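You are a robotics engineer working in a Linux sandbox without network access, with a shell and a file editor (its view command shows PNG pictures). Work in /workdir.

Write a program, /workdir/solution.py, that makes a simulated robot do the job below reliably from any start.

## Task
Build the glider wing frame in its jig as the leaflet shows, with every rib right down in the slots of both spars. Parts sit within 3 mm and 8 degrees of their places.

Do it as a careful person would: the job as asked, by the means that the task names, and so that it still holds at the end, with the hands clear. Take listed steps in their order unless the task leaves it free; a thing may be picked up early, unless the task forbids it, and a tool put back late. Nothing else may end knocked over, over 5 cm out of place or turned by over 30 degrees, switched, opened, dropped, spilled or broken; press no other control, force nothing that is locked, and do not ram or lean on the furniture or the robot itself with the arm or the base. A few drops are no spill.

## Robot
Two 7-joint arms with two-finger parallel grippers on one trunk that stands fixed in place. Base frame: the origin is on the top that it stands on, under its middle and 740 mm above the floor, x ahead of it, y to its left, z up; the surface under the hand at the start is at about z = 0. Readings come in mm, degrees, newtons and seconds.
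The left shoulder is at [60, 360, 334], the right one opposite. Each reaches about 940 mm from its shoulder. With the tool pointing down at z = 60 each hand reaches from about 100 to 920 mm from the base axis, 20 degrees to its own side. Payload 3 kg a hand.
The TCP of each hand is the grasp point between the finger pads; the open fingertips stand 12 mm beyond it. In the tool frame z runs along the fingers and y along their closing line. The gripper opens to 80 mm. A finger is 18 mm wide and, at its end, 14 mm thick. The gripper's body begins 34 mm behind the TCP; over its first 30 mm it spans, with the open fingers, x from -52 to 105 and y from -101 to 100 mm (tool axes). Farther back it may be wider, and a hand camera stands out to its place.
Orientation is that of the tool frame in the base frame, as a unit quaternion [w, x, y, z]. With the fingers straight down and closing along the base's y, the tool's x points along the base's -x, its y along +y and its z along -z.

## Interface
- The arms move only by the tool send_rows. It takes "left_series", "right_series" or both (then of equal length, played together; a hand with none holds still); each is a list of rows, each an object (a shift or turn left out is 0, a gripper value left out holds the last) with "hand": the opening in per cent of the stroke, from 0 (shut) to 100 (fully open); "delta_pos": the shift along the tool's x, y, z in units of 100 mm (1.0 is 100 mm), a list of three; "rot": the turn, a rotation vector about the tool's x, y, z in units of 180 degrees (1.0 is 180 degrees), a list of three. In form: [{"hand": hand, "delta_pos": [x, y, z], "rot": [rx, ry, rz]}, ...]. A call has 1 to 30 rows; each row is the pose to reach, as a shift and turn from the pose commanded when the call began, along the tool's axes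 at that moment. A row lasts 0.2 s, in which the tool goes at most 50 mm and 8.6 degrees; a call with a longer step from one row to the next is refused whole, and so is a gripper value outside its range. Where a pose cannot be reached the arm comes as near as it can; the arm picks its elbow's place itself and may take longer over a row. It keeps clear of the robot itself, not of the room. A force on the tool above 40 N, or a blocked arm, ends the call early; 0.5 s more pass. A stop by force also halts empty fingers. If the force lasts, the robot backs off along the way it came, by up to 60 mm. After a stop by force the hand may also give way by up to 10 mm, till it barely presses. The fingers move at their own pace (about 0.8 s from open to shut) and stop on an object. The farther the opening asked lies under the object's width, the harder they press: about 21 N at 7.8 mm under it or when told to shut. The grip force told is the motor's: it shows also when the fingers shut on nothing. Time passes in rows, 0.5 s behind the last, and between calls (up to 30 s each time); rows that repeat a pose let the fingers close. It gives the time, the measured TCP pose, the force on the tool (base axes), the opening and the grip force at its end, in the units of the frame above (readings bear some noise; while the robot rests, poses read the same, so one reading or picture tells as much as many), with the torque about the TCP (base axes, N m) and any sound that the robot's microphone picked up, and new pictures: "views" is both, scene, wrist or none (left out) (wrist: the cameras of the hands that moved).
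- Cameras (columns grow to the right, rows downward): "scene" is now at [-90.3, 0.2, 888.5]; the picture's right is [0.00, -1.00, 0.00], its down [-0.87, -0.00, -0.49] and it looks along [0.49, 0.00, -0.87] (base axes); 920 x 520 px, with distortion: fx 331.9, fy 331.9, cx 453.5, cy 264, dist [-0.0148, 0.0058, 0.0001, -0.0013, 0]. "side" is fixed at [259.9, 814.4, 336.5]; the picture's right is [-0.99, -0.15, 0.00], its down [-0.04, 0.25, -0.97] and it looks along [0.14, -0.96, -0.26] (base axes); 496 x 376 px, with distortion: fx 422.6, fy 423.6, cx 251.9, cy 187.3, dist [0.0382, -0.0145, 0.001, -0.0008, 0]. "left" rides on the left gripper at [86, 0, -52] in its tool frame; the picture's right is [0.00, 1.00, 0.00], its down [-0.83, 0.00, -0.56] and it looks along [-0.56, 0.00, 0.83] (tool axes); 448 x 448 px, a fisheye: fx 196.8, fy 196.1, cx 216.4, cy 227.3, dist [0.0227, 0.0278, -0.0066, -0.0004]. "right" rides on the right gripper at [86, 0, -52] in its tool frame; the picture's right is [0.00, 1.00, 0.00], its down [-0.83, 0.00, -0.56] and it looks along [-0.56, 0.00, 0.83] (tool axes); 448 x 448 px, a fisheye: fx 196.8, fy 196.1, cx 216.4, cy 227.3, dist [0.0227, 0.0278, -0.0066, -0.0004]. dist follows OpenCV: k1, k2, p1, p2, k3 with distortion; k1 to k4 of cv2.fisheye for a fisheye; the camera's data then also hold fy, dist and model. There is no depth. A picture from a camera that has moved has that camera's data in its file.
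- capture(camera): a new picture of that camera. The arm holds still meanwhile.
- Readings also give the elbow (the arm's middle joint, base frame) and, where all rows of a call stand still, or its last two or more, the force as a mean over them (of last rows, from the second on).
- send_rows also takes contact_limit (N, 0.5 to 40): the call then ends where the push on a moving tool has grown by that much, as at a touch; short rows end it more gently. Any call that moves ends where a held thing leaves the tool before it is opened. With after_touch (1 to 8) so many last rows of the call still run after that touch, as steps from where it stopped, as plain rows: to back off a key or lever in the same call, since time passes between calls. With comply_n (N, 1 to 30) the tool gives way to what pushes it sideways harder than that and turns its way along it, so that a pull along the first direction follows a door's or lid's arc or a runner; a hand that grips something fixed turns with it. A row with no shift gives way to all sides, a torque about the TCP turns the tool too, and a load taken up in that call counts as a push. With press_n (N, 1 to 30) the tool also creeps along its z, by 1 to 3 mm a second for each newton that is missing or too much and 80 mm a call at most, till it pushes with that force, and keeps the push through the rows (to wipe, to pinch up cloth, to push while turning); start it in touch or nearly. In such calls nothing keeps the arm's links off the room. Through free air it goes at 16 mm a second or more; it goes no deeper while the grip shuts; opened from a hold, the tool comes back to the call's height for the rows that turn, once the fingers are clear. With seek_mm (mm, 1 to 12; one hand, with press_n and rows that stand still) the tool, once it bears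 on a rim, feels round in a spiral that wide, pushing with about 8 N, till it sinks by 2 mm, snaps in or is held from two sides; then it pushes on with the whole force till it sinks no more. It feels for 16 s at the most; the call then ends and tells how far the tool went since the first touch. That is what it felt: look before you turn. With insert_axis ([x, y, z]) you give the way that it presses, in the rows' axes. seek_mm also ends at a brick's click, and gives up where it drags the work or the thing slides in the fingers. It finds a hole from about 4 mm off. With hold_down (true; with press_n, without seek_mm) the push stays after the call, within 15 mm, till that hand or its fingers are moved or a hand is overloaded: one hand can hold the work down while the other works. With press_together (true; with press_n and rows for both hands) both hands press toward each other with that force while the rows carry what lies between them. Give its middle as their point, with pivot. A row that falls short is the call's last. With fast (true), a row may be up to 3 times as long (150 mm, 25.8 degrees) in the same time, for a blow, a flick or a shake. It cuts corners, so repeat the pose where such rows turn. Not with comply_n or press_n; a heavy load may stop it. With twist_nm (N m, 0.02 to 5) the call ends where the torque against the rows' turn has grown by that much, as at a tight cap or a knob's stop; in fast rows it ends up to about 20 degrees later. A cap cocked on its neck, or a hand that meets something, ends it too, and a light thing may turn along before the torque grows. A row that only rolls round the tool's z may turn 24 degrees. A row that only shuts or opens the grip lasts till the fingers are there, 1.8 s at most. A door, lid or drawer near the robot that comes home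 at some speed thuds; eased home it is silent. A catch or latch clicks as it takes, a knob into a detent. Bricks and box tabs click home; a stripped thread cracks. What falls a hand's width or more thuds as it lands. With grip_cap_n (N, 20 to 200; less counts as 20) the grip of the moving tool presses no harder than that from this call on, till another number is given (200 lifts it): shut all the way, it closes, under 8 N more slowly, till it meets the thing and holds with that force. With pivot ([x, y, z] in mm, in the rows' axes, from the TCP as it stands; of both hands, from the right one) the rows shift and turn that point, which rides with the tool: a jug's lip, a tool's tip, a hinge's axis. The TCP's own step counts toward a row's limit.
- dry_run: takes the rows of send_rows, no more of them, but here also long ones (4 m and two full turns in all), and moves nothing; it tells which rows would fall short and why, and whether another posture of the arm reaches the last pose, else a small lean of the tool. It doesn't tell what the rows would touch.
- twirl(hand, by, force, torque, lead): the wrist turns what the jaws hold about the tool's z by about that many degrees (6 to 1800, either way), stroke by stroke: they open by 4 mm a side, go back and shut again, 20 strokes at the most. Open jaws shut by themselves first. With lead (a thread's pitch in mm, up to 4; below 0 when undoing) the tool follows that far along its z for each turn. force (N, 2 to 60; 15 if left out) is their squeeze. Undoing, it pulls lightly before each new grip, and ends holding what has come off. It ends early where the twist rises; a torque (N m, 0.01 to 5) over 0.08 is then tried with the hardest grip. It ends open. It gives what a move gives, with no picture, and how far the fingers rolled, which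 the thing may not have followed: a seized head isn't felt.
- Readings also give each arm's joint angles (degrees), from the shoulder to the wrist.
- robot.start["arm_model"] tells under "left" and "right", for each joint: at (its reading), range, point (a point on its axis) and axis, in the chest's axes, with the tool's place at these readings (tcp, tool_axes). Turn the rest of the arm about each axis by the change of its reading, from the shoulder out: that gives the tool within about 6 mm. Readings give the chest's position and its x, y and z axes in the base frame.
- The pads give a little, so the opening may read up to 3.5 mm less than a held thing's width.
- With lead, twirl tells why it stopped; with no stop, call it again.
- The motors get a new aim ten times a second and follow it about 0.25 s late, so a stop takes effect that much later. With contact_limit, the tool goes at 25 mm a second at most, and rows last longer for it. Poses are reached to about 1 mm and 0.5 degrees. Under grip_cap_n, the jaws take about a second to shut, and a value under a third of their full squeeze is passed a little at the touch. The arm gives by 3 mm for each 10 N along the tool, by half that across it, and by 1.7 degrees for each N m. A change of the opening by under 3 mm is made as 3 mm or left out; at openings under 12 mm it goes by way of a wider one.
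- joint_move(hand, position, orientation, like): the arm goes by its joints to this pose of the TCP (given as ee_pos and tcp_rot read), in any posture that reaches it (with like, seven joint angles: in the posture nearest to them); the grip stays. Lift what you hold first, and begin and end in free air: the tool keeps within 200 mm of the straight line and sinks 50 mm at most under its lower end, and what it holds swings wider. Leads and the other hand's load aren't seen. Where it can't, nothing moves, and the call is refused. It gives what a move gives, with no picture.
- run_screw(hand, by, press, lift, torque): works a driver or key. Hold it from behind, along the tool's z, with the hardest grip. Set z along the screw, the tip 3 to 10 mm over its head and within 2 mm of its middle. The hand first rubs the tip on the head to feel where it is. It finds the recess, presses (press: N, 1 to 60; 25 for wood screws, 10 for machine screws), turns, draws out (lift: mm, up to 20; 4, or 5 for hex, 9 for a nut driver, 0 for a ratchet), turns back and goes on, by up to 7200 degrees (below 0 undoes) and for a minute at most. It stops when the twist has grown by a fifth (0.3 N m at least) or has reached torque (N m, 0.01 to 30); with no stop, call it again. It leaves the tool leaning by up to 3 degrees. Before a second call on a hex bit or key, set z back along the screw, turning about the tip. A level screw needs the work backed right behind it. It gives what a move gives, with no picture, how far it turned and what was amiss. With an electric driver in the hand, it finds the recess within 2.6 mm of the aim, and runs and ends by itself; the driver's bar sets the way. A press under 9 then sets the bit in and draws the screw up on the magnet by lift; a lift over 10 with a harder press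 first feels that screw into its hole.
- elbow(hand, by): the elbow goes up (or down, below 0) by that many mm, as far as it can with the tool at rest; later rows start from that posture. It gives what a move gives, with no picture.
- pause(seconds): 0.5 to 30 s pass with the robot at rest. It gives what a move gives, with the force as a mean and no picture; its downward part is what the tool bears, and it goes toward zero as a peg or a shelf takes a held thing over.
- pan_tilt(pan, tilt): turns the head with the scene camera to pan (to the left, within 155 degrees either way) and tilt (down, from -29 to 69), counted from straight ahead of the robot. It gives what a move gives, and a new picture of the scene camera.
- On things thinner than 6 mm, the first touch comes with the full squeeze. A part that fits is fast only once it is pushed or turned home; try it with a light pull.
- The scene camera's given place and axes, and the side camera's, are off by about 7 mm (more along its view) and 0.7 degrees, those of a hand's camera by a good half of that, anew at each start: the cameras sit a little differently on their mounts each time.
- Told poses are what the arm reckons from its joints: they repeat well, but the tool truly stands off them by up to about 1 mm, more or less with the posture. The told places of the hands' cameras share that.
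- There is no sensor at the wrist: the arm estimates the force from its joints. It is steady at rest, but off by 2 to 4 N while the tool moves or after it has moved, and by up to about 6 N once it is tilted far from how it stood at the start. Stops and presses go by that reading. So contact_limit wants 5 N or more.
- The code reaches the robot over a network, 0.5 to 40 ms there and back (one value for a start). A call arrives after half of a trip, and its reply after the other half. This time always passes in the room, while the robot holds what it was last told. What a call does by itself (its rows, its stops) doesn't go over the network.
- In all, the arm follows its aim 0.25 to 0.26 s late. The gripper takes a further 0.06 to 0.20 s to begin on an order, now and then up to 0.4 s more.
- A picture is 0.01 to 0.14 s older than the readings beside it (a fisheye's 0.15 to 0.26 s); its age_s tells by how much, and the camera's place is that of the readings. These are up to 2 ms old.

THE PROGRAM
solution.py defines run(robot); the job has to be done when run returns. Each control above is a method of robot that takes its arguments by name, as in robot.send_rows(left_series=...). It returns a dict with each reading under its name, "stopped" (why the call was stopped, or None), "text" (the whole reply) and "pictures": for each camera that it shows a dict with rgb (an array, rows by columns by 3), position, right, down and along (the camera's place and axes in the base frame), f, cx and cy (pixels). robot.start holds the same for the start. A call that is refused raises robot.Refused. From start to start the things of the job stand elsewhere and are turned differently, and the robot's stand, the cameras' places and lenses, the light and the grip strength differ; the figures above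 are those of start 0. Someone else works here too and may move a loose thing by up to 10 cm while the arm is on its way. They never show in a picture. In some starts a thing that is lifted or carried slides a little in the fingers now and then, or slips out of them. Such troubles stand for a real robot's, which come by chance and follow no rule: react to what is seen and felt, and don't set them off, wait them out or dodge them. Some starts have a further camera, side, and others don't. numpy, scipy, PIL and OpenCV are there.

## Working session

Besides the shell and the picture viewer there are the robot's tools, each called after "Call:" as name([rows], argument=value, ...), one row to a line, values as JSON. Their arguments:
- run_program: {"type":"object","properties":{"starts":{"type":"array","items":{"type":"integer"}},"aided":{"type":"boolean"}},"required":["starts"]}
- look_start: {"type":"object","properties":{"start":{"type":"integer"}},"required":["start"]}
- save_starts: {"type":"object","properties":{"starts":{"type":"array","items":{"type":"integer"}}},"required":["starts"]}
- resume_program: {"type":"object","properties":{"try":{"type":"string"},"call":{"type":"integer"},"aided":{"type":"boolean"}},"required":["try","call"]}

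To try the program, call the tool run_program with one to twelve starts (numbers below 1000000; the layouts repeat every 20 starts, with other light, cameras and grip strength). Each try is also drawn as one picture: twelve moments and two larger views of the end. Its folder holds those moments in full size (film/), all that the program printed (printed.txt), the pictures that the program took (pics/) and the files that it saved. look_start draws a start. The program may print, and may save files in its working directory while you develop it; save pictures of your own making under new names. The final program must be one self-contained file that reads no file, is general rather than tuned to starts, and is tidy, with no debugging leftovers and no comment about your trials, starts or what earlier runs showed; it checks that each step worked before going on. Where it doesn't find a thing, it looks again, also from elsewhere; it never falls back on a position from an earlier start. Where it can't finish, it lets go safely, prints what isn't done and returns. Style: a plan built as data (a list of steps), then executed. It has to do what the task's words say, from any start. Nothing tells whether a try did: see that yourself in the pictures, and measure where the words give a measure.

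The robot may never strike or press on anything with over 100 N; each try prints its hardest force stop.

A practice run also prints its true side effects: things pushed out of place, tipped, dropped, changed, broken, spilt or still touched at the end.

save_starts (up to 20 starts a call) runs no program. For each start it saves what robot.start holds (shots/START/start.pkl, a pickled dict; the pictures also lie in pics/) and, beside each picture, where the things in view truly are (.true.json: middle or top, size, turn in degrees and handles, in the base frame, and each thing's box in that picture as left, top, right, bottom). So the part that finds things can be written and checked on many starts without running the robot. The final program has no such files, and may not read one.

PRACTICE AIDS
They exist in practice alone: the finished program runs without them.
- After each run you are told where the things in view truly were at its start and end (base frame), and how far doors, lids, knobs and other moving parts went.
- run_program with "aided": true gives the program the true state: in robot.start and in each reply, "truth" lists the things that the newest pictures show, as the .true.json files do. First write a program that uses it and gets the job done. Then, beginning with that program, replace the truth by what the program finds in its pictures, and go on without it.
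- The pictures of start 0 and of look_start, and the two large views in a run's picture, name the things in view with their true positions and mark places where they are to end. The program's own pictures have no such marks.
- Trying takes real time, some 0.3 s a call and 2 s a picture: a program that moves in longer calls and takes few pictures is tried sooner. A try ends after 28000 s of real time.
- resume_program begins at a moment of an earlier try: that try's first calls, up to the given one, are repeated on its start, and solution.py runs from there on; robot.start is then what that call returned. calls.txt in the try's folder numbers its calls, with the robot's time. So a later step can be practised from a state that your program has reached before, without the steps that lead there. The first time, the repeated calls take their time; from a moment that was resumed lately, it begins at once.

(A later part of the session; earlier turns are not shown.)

```bash
cd /workdir && cat src/a_geometry.py src/d_arm.py; cat dev/mk.py dev/log.py
```

```text
"""Builds the glider wing frame in its jig: spars, ribs, carbon tube and servo saddle, in the leaflet's order.

The head's camera finds the jig, the leaflet and the parts. The hands' cameras, calibrated on the jig's printed lines, measure each
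part before it is gripped and again over its seat. Parts go in by feel, and each is checked in its seat. A part that was moved or
has slipped out of the fingers is looked for again and, if need be, stood up. The steps are listed in PLAN, at the end of the file.
"""
import contextlib
import copy
import itertools
from dataclasses import dataclass

import cv2
import numpy as np
from scipy.ndimage import gaussian_filter1d
from scipy.optimize import least_squares
from scipy.spatial import ConvexHull
from scipy.spatial.transform import Rotation
from scipy.stats import qmc

# ---------------------------------------------------------------- geometry (mm, degrees)

X, Y, Z = np.eye(3)


def turn(axis, degrees):
    return Rotation.from_rotvec(np.radians(degrees) * np.asarray(axis, float)).as_matrix()


def unit(v):
    return v / (np.linalg.norm(v, axis=-1, keepdims=True) + 1e-12)


def dot(a, b):
    return np.einsum('...i,...i', a, b)


def ramp(value, low, high):
    return np.clip((value - low) / (high - low), 0, 1)


class Pose:
    """A rigid motion: first the turn R, then the shift p."""

    def __init__(self, p=(0, 0, 0), R=np.eye(3)):
        self.p, self.R = np.array(p, float), np.array(R, float)

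    def __call__(self, points):
        return np.asarray(points, float) @ self.R.T + self.p

    def __mul__(self, other):
        return Pose(self(other.p), self.R @ other.R)

    def inv(self):
        return Pose(-self.R.T @ self.p, self.R.T)

    def shifted(self, by):
        return Pose(self.p + by, self.R)

    def nudged(self, step):
        """Moved along and about its own axes: three shifts, three turns."""
        return self * Pose(step[:3], Rotation.from_rotvec(np.radians(step[3:6])).as_matrix())

    def to(self, other):
        """The step for nudged() that leads to the other pose."""
        d = self.inv() * other
        return np.r_[d.p, np.degrees(Rotation.from_matrix(d.R).as_rotvec())]

    def off(self, other):
        """Distance and angle to the other pose."""
        return np.linalg.norm(self.to(other).reshape(2, 3), axis=1)

    @property
    def yaw(self):
        return float(np.degrees(np.arctan2(self.R[1, 0], self.R[0, 0])))


class Prism:
    """An outline in its frame's x-z plane (counter-clockwise), drawn out along y from y0 to y1."""

    def __init__(self, outline, y0, y1, frame=Pose()):
        self.outline, self.frame = np.array(outline, float), frame
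        self.low = np.insert(self.outline.min(0), 1, y0)
        self.high = np.insert(self.outline.max(0), 1, y1)
        self.hull = ConvexHull(self.outline).equations
        self.mask = np.zeros(np.ceil((self.high - self.low)[::-2] * 4 + 9).astype(int), np.uint8)
        cv2.fillPoly(self.mask, [np.round((self.outline - self.low[::2] + 1) * 64).astype(np.int32)], 1, shift=4)
        self.mask = cv2.erode(self.mask, np.ones((3, 3), np.uint8))

    def blocks(self, start, end):
        """Which of the sight lines from the points start to the point end pass through it."""
        way = np.where(np.abs(end - start) < 1e-6, 1e-6, end - start)
        a, b = (self.low + 0.2 - start) / way, (self.high - 0.2 - start) / way
        enter, leave = np.minimum(a, b).max(1).clip(0), np.maximum(a, b).min(1).clip(None, 1)
        hit = enter < leave
        if hit.any():
            t = enter[hit, None] + (leave - enter)[hit, None] * np.linspace(0, 1, 24)
            inside = start[hit, None] + way[hit, None] * t[..., None]
            cell = np.round((inside - self.low + 1) * 4).astype(int)
            hit[hit] = self.mask[cell[..., 2], cell[..., 0]].any(1)
        return hit

    def edges(self, spacing):
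        """Rows of a point on an edge, the edge's direction and the normals of its two faces; and a weight for each row.

        A long straight edge weighs no more than one of 16 points.
        """
        corners = np.insert(self.outline, 1, 0, axis=1)
        sides = np.roll(corners, -1, 0) - corners
        normals = np.cross(Y, unit(sides))
        y0, y1 = self.low[1], self.high[1]
        edges = []
        for corner, side, normal, before in zip(corners, sides, normals, np.roll(normals, 1, 0)):
            n = int(round(np.linalg.norm(side) / spacing))
            edges += [[(corner + (i + 0.5) / n * side + y * Y, unit(side), normal, s * Y) for i in range(n)]
                      for y, s in ((y0, -1), (y1, 1))]
            n = max(int(12.5 / spacing), int(round((y1 - y0) / spacing)), 1)
            edges.append([(corner + y * Y, Y, normal, before) for y in np.linspace(y0, y1, n + 2)[1:-1]])
        rows = np.array([row for edge in edges for row in edge]) @ self.frame.R.T
        rows[:, 0] += self.frame.p
        return rows, [min(1, 16 / len(edge)) for edge in edges for _ in edge]

    def skin(self, spacing):
        """Points spread evenly over the surface, and the normals there."""
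        def spread(width, height):
            return qmc.Halton(2, scramble=False).random(int(width * height / spacing**2)) * (width, height)

        size, corners = self.high - self.low, np.insert(np.r_[self.outline, self.outline[:1]], 1, 0, axis=1)
        sides = np.diff(corners, axis=0)
        begins = np.r_[0, np.cumsum(np.linalg.norm(sides, axis=1))]
        rows = [((self.low[0] + x, y, self.low[2] + z), s * Y) for x, z in spread(*size[::2])
                if self.mask[int(4 * z + 4.5), int(4 * x + 4.5)] for y, s in ((self.low[1], -1), (self.high[1], 1))]
        for way, y in spread(begins[-1], size[1]):
            n = np.searchsorted(begins, way, side='right') - 1
            rows.append((corners[n] + (way - begins[n]) * unit(sides[n]) + (self.low[1] + y) * Y, np.cross(Y, unit(sides[n]))))
        points, normals = np.array(rows).transpose(1, 0, 2)
        return self.frame(points), normals @ self.frame.R.T


def box(x0, x1, y0, y1, z0, z1, frame=Pose()):
    return Prism([(x0, z0), (x1, z0), (x1, z1), (x0, z1)], y0, y1, frame)


class Shape:
    """A body made of prisms, with points along its edges."""

    def __init__(self, *prisms, spacing=2.5):
        self.prisms = prisms
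        rows, self.weight = map(np.concatenate, zip(*[prism.edges(spacing) for prism in prisms]))
        self.points, self.along, self.face_a, self.face_b = rows.transpose(1, 0, 2)

    def lengthwise(self):
        """The shape for a view along it: edges that run with the view, close to its middle, do not count."""
        return self.weighted((np.abs(self.along[:, 1]) > 0.9) | (np.abs(self.points[:, 1]) > 10))

    def crosswise(self):
        """The shape with more weight on its slots and ends, which tell which way round it lies."""
        return self.weighted(1 + 2 * (np.abs(self.along[:, 0]) < 0.5))

    def weighted(self, factors):
        shape = copy.copy(self)
        shape.weight = self.weight * factors
        return shape


def joined(bodies):
    """One shape made of the bodies, a list of (shape, pose)."""
    return Shape(*[Prism(p.outline, p.low[1], p.high[1], pose * p.frame) for shape, pose in bodies for p in shape.prisms])


def hidden(points, eye, bodies):
    """Which points are hidden from the eye by the bodies."""
    out = np.zeros(len(points), bool)
    for shape, pose in bodies:
        for prism in shape.prisms:
            back = (pose * prism.frame).inv()
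            out |= prism.blocks(back(points), back(eye))
    return out


def clearance(points, bodies):
    """About the least distance from the points to the hulls of the bodies' prisms; below 0 where they overlap."""
    least = np.inf
    for shape, pose in bodies:
        for prism in shape.prisms:
            local = (pose * prism.frame).inv()(points)
            beyond = np.maximum(prism.low - local, local - prism.high)
            to_box = np.linalg.norm(beyond.clip(0), axis=1) + beyond.max(1).clip(None, 0)
            if to_box.min() < least:
                least = min(least, np.maximum(to_box, (local[:, ::2] @ prism.hull[:, :2].T + prism.hull[:, 2]).max(1)).min())
    return least


def between(start, end, pace, turn_pace):
    """Evenly spaced poses from start (left out) to end, at most pace and turn_pace apart."""
    step = start.to(end)
    count = int(np.ceil(max(*(start.off(end) / (pace, turn_pace)), 1)))
    return [start.nudged(step * (n + 1) / count) for n in range(count)]


def path(start, goals, pace, turn_pace):
    return [pose for a, b in zip((start, *goals), goals) for pose in between(a, b, pace, turn_pace)]


# ---------------------------------------------------------------- the arms

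HAND_POINTS = Shape(
    Prism([(-102, -100), (102, -100), (102, -48), (98, -39), (88, -33.5), (-88, -33.5), (-98, -39), (-102, -48)], -26, 26, ACROSS),
    Prism([(26, -100), (108, -85), (108, -45), (72, -45)], -15, 15),
    box(-54, -26, -16, 16, -84, -42),
    Prism([(50 * np.cos(a), 50 * np.sin(a)) for a in np.radians(range(0, 360, 45))], -260, -100, Pose(R=turn(X, 90))),
    spacing=12).points
WRIST_RADIUS = 60
HANDS_APART = 160
ROWS_TO_STOP = 3
FINGER_POINTS = Shape(Prism([(0, 12), (0, -34), (26, -34), (26, -28), (14, -5), (14, 12)], -9, 9, ACROSS), spacing=3).points


def finger_points(opening):
    one = FINGER_POINTS + Y * opening / 2
    return np.r_[one, one * (1, -1, 1)]


def hand_cover(gap):
    """Palm and fingers as they hide things from the hand's camera, a little generous."""
    sections = [(11, gap / 2 - 0.3, gap / 2 + 17, -10, 13.5), (12, gap / 2 + 1, gap / 2 + 28, -36, -9)]
    fingers = [box(-half, half, *sorted((s * inner, s * outer)), z0, z1) for half, inner, outer, z0, z1 in sections for s in (-1, 1)]
    return Shape(*fingers, box(-30, 26, -104, 104, -110, -31), spacing=100)


def attitude(yaw=0, pitch=0, roll=0):
    """The tool pointing down, then turned and leant. Unturned, it has its camera on the robot's side."""
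    return turn(Z, yaw) @ turn(Y, pitch) @ turn(X, roll) @ turn(Y, 180)


def heading(tool):
    return float(np.degrees(np.arctan2(-tool.R[0, 1], tool.R[1, 1])))


class Trouble(Exception):
    """Something did not go as planned."""


class Arm:
    """One arm: its readings, the pose it was last sent to, its camera and what it holds."""

    def __init__(self, robot, side):
        self.robot, self.side = robot, side
        self.sign = 1 if side == 'left' else -1
        self.shoulder, self.bias = np.array([60, 360 * self.sign, 334]), np.zeros(3)
        self.read(robot.start)
        self.aim = self.pose
        self.mount = self.pose.inv() * View(robot.start['pictures'][side]).pose
        self.kind = self.held = self.dropped = None

    def read(self, reply):
        w, *xyz = reply[f'{self.side}_tcp_rot']
        self.pose = Pose(reply[f'{self.side}_ee_pos'] + self.bias, Rotation.from_quat([*xyz, w]).as_matrix())
        self.push = reply[f'{self.side}_force'][2]
        self.gap = reply[f'{self.side}_finger_gap']
        self.joints = list(reply[f'{self.side}_joint angles'])
        self.elbow_out = self.sign * (reply[f'{self.side}_elbow'][1] - self.shoulder[1])

    def correct(self, shift):
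        """Shifts all readings, so that both arms agree on where things are."""
        self.bias, self.pose, self.aim = self.bias + shift, self.pose.shifted(shift), self.aim.shifted(shift)

    def twist(self, tool):
        """About the last joint's angle in this pose."""
        x, y, _ = tool.p - self.shoulder
        return (self.sign * (heading(tool) - np.degrees(np.arctan2(y, x))) + 225) % 360 - 225

    def wrist(self, tool):
        """About where the forearm ends in this pose: the middle of the wrist's hinge, and its two ends."""
        flange, axis = tool((0, 0, -207)), tool.R[:, 2]
        elbow = (self.shoulder + flange) / 2 + (0, -60 * self.sign, 400)
        hinge = unit(np.cross(axis, elbow - flange))
        return flange + 88 * np.cross(hinge, axis) + np.outer((0, -80, 80), hinge)

    def strain(self, tool):
        """By how many mm or degrees the pose lies outside the arm's easy reach.

        Within that, the upper arm hardly leans back and the wrist stays on the shoulder's side of the tool.
        """
        wrist, twist = self.wrist(tool)[0], self.twist(tool)
        reach = wrist - self.shoulder
        span = np.linalg.norm(reach)
        back = np.degrees(np.arcsin(reach[2] / span) + np.arccos(np.clip((span**2 - 47600) / (653 * span), -1, 1))) - 75
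        flip = np.degrees(np.arccos(dot(*unit(tool.inv()([wrist, self.shoulder])[:, :2]))))
        return max(0, 235 - span, span - 690, back - 14, flip - 100, twist - 115, -195 - twist)

    def send(self, poses, opening=None, **options):
        """Sends the tool through the poses, one to a row, and returns the last reply."""
        hand, way = {} if opening is None else {'hand': opening / 0.8}, [self.aim] + poses
        for first in range(0, len(poses), 30):
            some = poses[first:first + 30]
            rows = [{'delta_pos': (step[:3] / 100).tolist(), 'rot': (step[3:] / 180).tolist(), **hand} for step in map(self.aim.to, some)]
            reply = self.robot.send_rows(**{f'{self.side}_series': rows}, **options)
            self.read(reply)
            self.aim = self.pose if reply['stopped'] else some[-1]
            if reply['stopped']:
                break
        if self.kind and self.gap < 2:
            row = np.argmin([self.pose.off(pose)[0] for pose in way])
            self.dropped, self.kind = (self.kind, way[max(row - ROWS_TO_STOP, 0)] * self.held), None
            raise Trouble(f'the {self.dropped[0].name} has slipped out of the fingers')
        return reply

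    def move(self, *goals, pace=45, opening=None, **options):
        """Moves through free air by way of the goals, and checks that the hand has arrived."""
        stopped = self.send(path(self.aim, goals, pace, 8), opening, **options)['stopped']
        if stopped or (self.aim.off(self.pose) > (4, 3)).any():
            self.aim = self.pose
            raise Trouble(f'the {self.side} hand did not arrive ({stopped or "out of reach"})')
        self.aim = self.aim.nudged(0.4 * self.aim.to(self.pose))

    def cruise(self, goals, pace, opening):
        """Moves a long way in stages, between which it keeps the elbow from swinging out."""
        poses = path(self.aim, goals, 0.9 * pace, 7.2)
        while poses:
            swing, lift, roll = self.joints[:3]
            if self.flipped() or self.elbow_out > 22 or (abs(roll) > 35 and lift < 20) or (swing > 32 and lift < 5):
                self.unwind(20 if lift > 5 else 0)
            swing = abs(self.joints[0])
            count = int(np.clip(min((45 - self.elbow_out) / max(6, 0.4 * swing), (80 - swing) / 6), 3, 12))
            self.move(*poses[:count], pace=pace, opening=opening)
            poses = poses[count:]

    def flipped(self):
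        """Whether the forearm has rolled over, so that the wrist has to bend backward, where it soon meets its stop."""
        return abs(self.joints[4]) > 110 and self.joints[5] < 5

    def unwind(self, lean):
        """Turns the upper arm, with the tool at rest, so that the elbow leans this far to the left when the arm reaches out.

        A forearm that has rolled over is rolled back. Where the arm finds no way to do so, it stays as it is.
        """
        swing, lift, roll, elbow, forearm, bend, last = self.joints
        wanted, wrist = lean * self.sign, [0, -bend, self.twist(self.aim)] if self.flipped() else [forearm, bend, last]
        if self.flipped() or abs(roll - wanted) > 10:
            x, y, z, w = Rotation.from_matrix(self.aim.R).as_quat().tolist()
            with contextlib.suppress(self.robot.Refused):
                self.read(self.robot.joint_move(hand=self.side, position=(self.aim.p - self.bias).tolist(), orientation=[w, x, y, z],
                                                like=[swing + roll - wanted, lift, wanted, elbow, *wrist]))

    def grip(self, opening):
        self.send([self.aim] * 4, opening)

    def let_go(self, opening, away):
        self.kind = None
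        self.grip(opening)
        self.move(self.aim.shifted(2 * unit(away)), self.aim.shifted(away), pace=15)

    def look(self):
        view = View(self.send([self.aim] * 2, views='wrist')['pictures'][self.side])
        view.pose, view.covers = self.pose * self.mount, [(hand_cover(self.gap), self.pose)]
        return view

    def press(self, home, goal, force):
        """Sinks straight toward home, till goal mm above it or till it pushes with the force.

        Under a push the arm gives outward from its shoulder, so the aim leans against that.
        Takes the push off again and returns the height reached.
        """
        rows, ease = (2, 0.5) if self.kind else (4, 2.0)
        free, drift, outward = self.push, np.zeros(3), unit((home.p - self.shoulder) * (1, 1, 0))
        asked = height = self.pose.p[2] - home.p[2]
        while height > goal + 0.7 and asked > goal - 12 and self.push - free < force:
            asked -= np.clip(min(height - goal, 0.3 * (force + 2 - self.push + free)), 1.2, 3)
            drift = (drift - 0.5 * (self.pose.p - home.p) * (1, 1, 0)).clip(-1, 1)
            step = self.aim.to(home.shifted(drift - 0.12 * max(self.push - free, 0) * outward + asked * Z))
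            stopped = self.send([self.aim.nudged(step * (n + 1) / rows) for n in range(rows)])['stopped']
            height = min(height, self.pose.p[2] - home.p[2])
            if stopped:
                break
        self.send(between(self.aim, Pose(self.pose.p + ease * Z, self.aim.R), 3, 8))
        return height


import glob,sys
def src(upto='z'):
    return ''.join(open(f).read() for f in sorted(glob.glob('/workdir/src/?_*.py')) if f.split('/')[-1][0]<=upto)
if __name__=='__main__':
    s=src()
    if len(sys.argv)>1: s+='\n\n'+''.join(open('/workdir/dev/'+f).read() for f in sys.argv[1:])
    open('/workdir/solution.py','w').write(s.rstrip('\n')+'\n'); print(len(s.split('\n')),'lines')
# ---- dev logging (not part of the final program)
import pickle, time, traceback
np.set_printoptions(suppress=True, precision=2, linewidth=220)
_F = None; _ev = []; _T = [0.0]
def LOG(*a):
    print('%6.1f' % _T[0], *a, file=_F, flush=True)
def _p(pose): return '%s%s' % (pose.p.round(1), np.degrees(Rotation.from_matrix(pose.R).as_euler('xyz')).round(1))
class Spy:
    def __init__(s, robot):
        s.r, s.start, s.Refused, s.known, s.n, s.trace = robot, robot.start, robot.Refused, [], 0, None; s.see(robot.start)
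    def see(s, r):
        from scipy.optimize import linear_sum_assignment as lsa
        T = [t for t in (r.get('truth') or []) if any(w in t['name'] for w in ('spar', 'rib', 'tube', 'saddle', 'leaflet', 'carton'))]
        pairs = {}
        if T and s.known:
            C = np.array([[np.linalg.norm(np.array(t['centre']) - k['centre']) + (1e5 if k['name'] != t['name'] else 0) + 20 * abs(max(k['size']) - max(t['size'])) for k in s.known] for t in T])
            pairs = {i: j for i, j in zip(*lsa(C)) if C[i, j] < 1e4}
        for i, t in enumerate(T):
            if i not in pairs: s.known.append(dict(t)); continue
            k = s.known[pairs[i]]; c = np.array(t['centre'])
            if np.linalg.norm(c - k['centre']) > 2.5 or abs(t['tilt'] - k['tilt']) > 5:
                near = min(np.linalg.norm(c - r[h + '_ee_pos']) for h in ('left', 'right')) if 'left_ee_pos' in r else 0
                if near > 60 or t['tilt'] > 30: LOG('   !! moved', t['name'], k['centre'], k['yaw'], '->', t['centre'], t['yaw'], t['tilt'])
                k.update(t)
    def __getattr__(s, name):
        def f(**kw):
            r = getattr(s.r, name)(**kw); s.n += 1; _T[0] = r.get('t', _T[0]); s.see(r)
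            extra = [l for l in r['text'].split('\n') if any(w in l for w in ('leant', 'short', 'sound', 'thud', 'heard', 'left the', 'slid', 'slip', 'click')) and 'truth' not in l]
            if extra or r['stopped']: LOG('   ## call', s.n, r['stopped'], extra)
            for h in ('left', 'right'):
                if h + '_series' in kw or kw.get('hand') == h: print(s.n, h, r['t'], r[h + '_ee_pos'], r[h + '_tcp_rot'], 'elbow', r[h + '_elbow'], r[h + '_joint angles'], r[h + '_force'], r[h + '_finger_gap'], file=_G)
            if getattr(s, 'trace', None) is not None: s.trace.append(r)
            return r
        return f
def _wrap(owner, name, after):
    old = owner[name] if isinstance(owner, dict) else getattr(owner, name)
    def new(*a, **k):
        out = old(*a, **k); after(out, *a, **k); return out
    owner.__setitem__(name, new) if isinstance(owner, dict) else setattr(owner, name, new)
_views = []
def _keep(v):
    if not any(v is w for w in _views): _views.append(v)
    return [i for i, w in enumerate(_views) if w is v][0]
def _kname(shape): return next((k.name for k in KINDS if shape is k.shape), 'frame')
def _refined(out, shape, pose, views, others, freedom, *a):
    LOG('    refine', _kname(shape), 'v', [_keep(v) for v in views], _p(out[0]), 'step', pose.to(out[0]), 'share %.2f' % out[1])
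    _ev.append((_kname(shape), [_keep(v) for v in views], (pose.p, pose.R), (out[0].p, out[0].R), [(_kname(s), p.p, p.R) for s, p in others if _kname(s) != 'frame']))
_wrap(globals(), 'refine', _refined)
_wrap(globals(), 'fit_lines', lambda out, lines, pose, views, *a: LOG('    lines v', [_keep(v) for v in views], _p(out[0]), 'step', pose.to(out[0]), 'share %.2f' % out[1]))
_wrap(Bench, 'plan_grasp', lambda g, *a, **k: LOG('    grasp', g and (_p(g.tool * Pose(R=turn(Y, 180))), g.opening)))
_wrap(Bench, 'take', lambda o, b, arm, kind, g, **k: LOG('  took', kind.name, 'gap', arm.gap, 'slip', g.held.to(arm.held), 'call', b.robot.n))
_wrap(Bench, 'check', lambda o, b, arm, kind, seat: LOG('  check', kind.name, 'off %.1f' % o))
_wrap(Bench, 'level', lambda o, b, arm, seat: LOG('  level', _p(arm.held.inv() * Pose(R=turn(Y, 180)))))
def _G_(g): return '%s open %.0f w %.1f held %s' % (_p(g.tool * Pose(R=turn(Y, 180))), g.opening, g.width, _p(g.held.inv() * Pose(R=turn(Y, 180))))
def _true(b, kind, pose):
    T = [t for t in b.robot.known if kind.name.split()[-1] in t['name']]
    t = T and min(T, key=lambda t: np.linalg.norm(np.array(t['centre']) - pose(kind.middle)))
    return t and (t['centre'], t['yaw'], t['tilt'])
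_wrap(globals(), 'make_out', lambda o, kind, views, *a: LOG('    make_out v', [_keep(v) for v in views], [(round(float(s), 2), p(kind.middle).round().tolist(), round(np.degrees(np.arccos(p.R[2, 2].clip(-1, 1))))) for p, s in o]))
_mo = []; _B = []
_wrap(globals(), 'make_out', lambda o, kind, views, guesses, *a: _mo.append(dict(kind=kind.name, views=[_keep(v) for v in views], guesses=[_pp(g) for g in guesses],
    state=_state(_B[-1], ''), truth=_true(_B[-1], kind, o[0][0]), found=_pp(o[0][0]))))
_wrap(Bench, 'locate', lambda p, b, kind, near, *a: LOG('  LOCATE', kind.name, 'near', near(kind.middle).round(), p and (p(kind.middle).round(1), _p(p), 'true', _true(b, kind, p)), 'call', b.robot.n))
_wrap(Bench, 'improvise', lambda c, b, kind, pose, *a: LOG('    improvise', pose(kind.middle).round(), c and (c[0].side, _G_(c[1]))))
_wrap(Bench, 'hand_over', lambda a, b, g: LOG('  HANDED to', a.side, 'gap', a.gap, 'call', b.robot.n))
_wrap(Bench, 'put_aside', lambda o, b, arm, *a: LOG('  ASIDE', _p(arm.pose * arm.held), 'call', b.robot.n))
_wrap(Bench, 'drag', lambda o, b, kind, pose, *a: LOG('  DRAGGED to', b.loose[kind][0](kind.middle).round(), _p(b.tried[-1] * Pose(R=turn(Y, 180))), 'call', b.robot.n))
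_wrap(Bench, 'line_up', lambda home, b, arm, *a: LOG('  home', _p(home * Pose(R=turn(Y, 180))), 'gap', arm.gap, 'call', b.robot.n))
_wrap(Bench, 'take_stock', lambda o, b, *a: [LOG('  stock', k.name, [(*p.p[:2].round().tolist(), round(p.yaw)) for p in b.loose[k][:4]]) for k in KINDS if b.missing(k)])
_wrap(Bench, 'find_leaflet', lambda o, b: LOG('  leaflet', _p(b.leaflet)))
_wrap(Arm, 'correct', lambda o, arm, sh: LOG('  bias', arm.bias, 'mount', _p(arm.mount)))
_press = Arm.press; _presses = []
def _press2(arm, home, goal, force):
    arm.robot.trace = tr = []; f0 = arm.push; rows = []; send = arm.send
    def spy(poses, *a, **k):
        r = send(poses, *a, **k); rows.append((arm.pose.p, poses[-1].p, r[arm.side + '_force'])); return r
    arm.send = spy
    try: h = _press(arm, home, goal, force)
    finally: arm.robot.trace = None; del arm.send
    _presses.append((arm.side, arm.kind and arm.kind.name, home.p, np.array(rows)))
    P = [np.array(r[arm.side + '_ee_pos']) + arm.bias - home.p for r in tr]
    LOG('    press %.0f,%.0f -> %.1f |' % (home.p[0], home.p[1], h), ' '.join('%.1f/%.0f' % (p[2], r[arm.side + '_force'][2] - f0) for p, r in zip(P, tr)), '| xy', P[-2][:2] if len(P) > 1 else '')
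    return h
Arm.press = _press2
_init = Trouble.__init__
def _tr(self, text): LOG('TROUBLE', text); _init(self, text)
Trouble.__init__ = _tr
_states = {}
_pp = lambda p: p and (p.p.tolist(), p.R.tolist())
def _state(b, name):
    seats = [a.get('seat') for _, _, a in PLAN]
    return dict(name=name, jig=_pp(b.jig), leaflet=_pp(b.leaflet), head_error=_pp(b.head_error), loose=[[_pp(p) for p in b.loose[k]] for k in KINDS],
        seated=[[i for i, s in enumerate(seats) if s is seat][0] for _, seat in b.seated], astray=b.astray, origin=_pp(b.origin), tried=[_pp(p) for p in b.tried], last=b.last_arm.side,
        arms=[dict(bias=a.bias.tolist(), mount=_pp(a.mount), aim=_pp(a.aim)) for a in (b.left, b.right)])
def _restore(S):
    global PLAN
    full = PLAN
    def init(b, robot):
        up = lambda t: t and Pose(*t)
        b.robot, b.jig, b.leaflet, b.head_error = robot, up(S['jig']), up(S['leaflet']), up(S['head_error'])
        b.loose = {k: [up(p) for p in l] for k, l in zip(KINDS, S['loose'])}
        b.seated = [(full[i][2]['kind'], full[i][2]['seat']) for i in S['seated']]
        b.astray, b.origin, b.tried = S.get('astray', False), up(S.get('origin')) or Pose(), [up(p) for p in S.get('tried', [])]
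        for side, d in zip(('left', 'right'), S['arms']):
            a = Arm.__new__(Arm); a.robot, a.side, a.sign = robot, side, 1 if side == 'left' else -1; a.shoulder = np.array([60, 360 * a.sign, 334])
            a.bias, a.mount, a.aim, a.kind, a.held, a.dropped = np.array(d['bias']), up(d['mount']), up(d['aim']), None, None, None
            a.read(robot.start); setattr(b, side, a)
        b.last_arm = getattr(b, S['last']); b.arms = b.left, b.right
    Bench.__init__ = init
    first = [n for n, _, _ in full].index(S['name'])
    PLAN = [(n, s if first <= i < first + S.get('steps', 99) else (lambda b, **k: None), a) for i, (n, s, a) in enumerate(full)]
def _named(name, skill):
    def f(b, **k):
        b.step = name; _B.append(b); LOG('STEP', name, 'call', b.robot.n, 'cpu %.0f' % time.process_time()); _states[b.robot.n] = _state(b, name)
        return getattr(b, skill.__name__)(**k)
    return f
PLAN = [(n, _named(n, s), a) for n, s, a in PLAN]
_run = run
def run(robot):
    global _F, _G
    _F, _G = open('log.txt', 'w'), open('trace.txt', 'w', buffering=1)
    try: _run(Spy(robot))
    except Exception: LOG(traceback.format_exc()); raise
    finally:
        LOG('END cpu %.0f' % time.process_time())
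        pickle.dump(dict(mo=_mo, presses=_presses, states=_states, ev=_ev, views=[dict(rgb=v.rgb, p=v.pose.p, R=v.pose.R, focal=v.focal, centre=v.centre, dist=v.dist, fisheye=v.fisheye,
            tool=(v.covers[0][1].p, v.covers[0][1].R, 2 * (-v.covers[0][0].prisms[0].high[1] + 0.3)) if v.covers else None) for v in _views]), open('dev.pkl', 'wb'))
```

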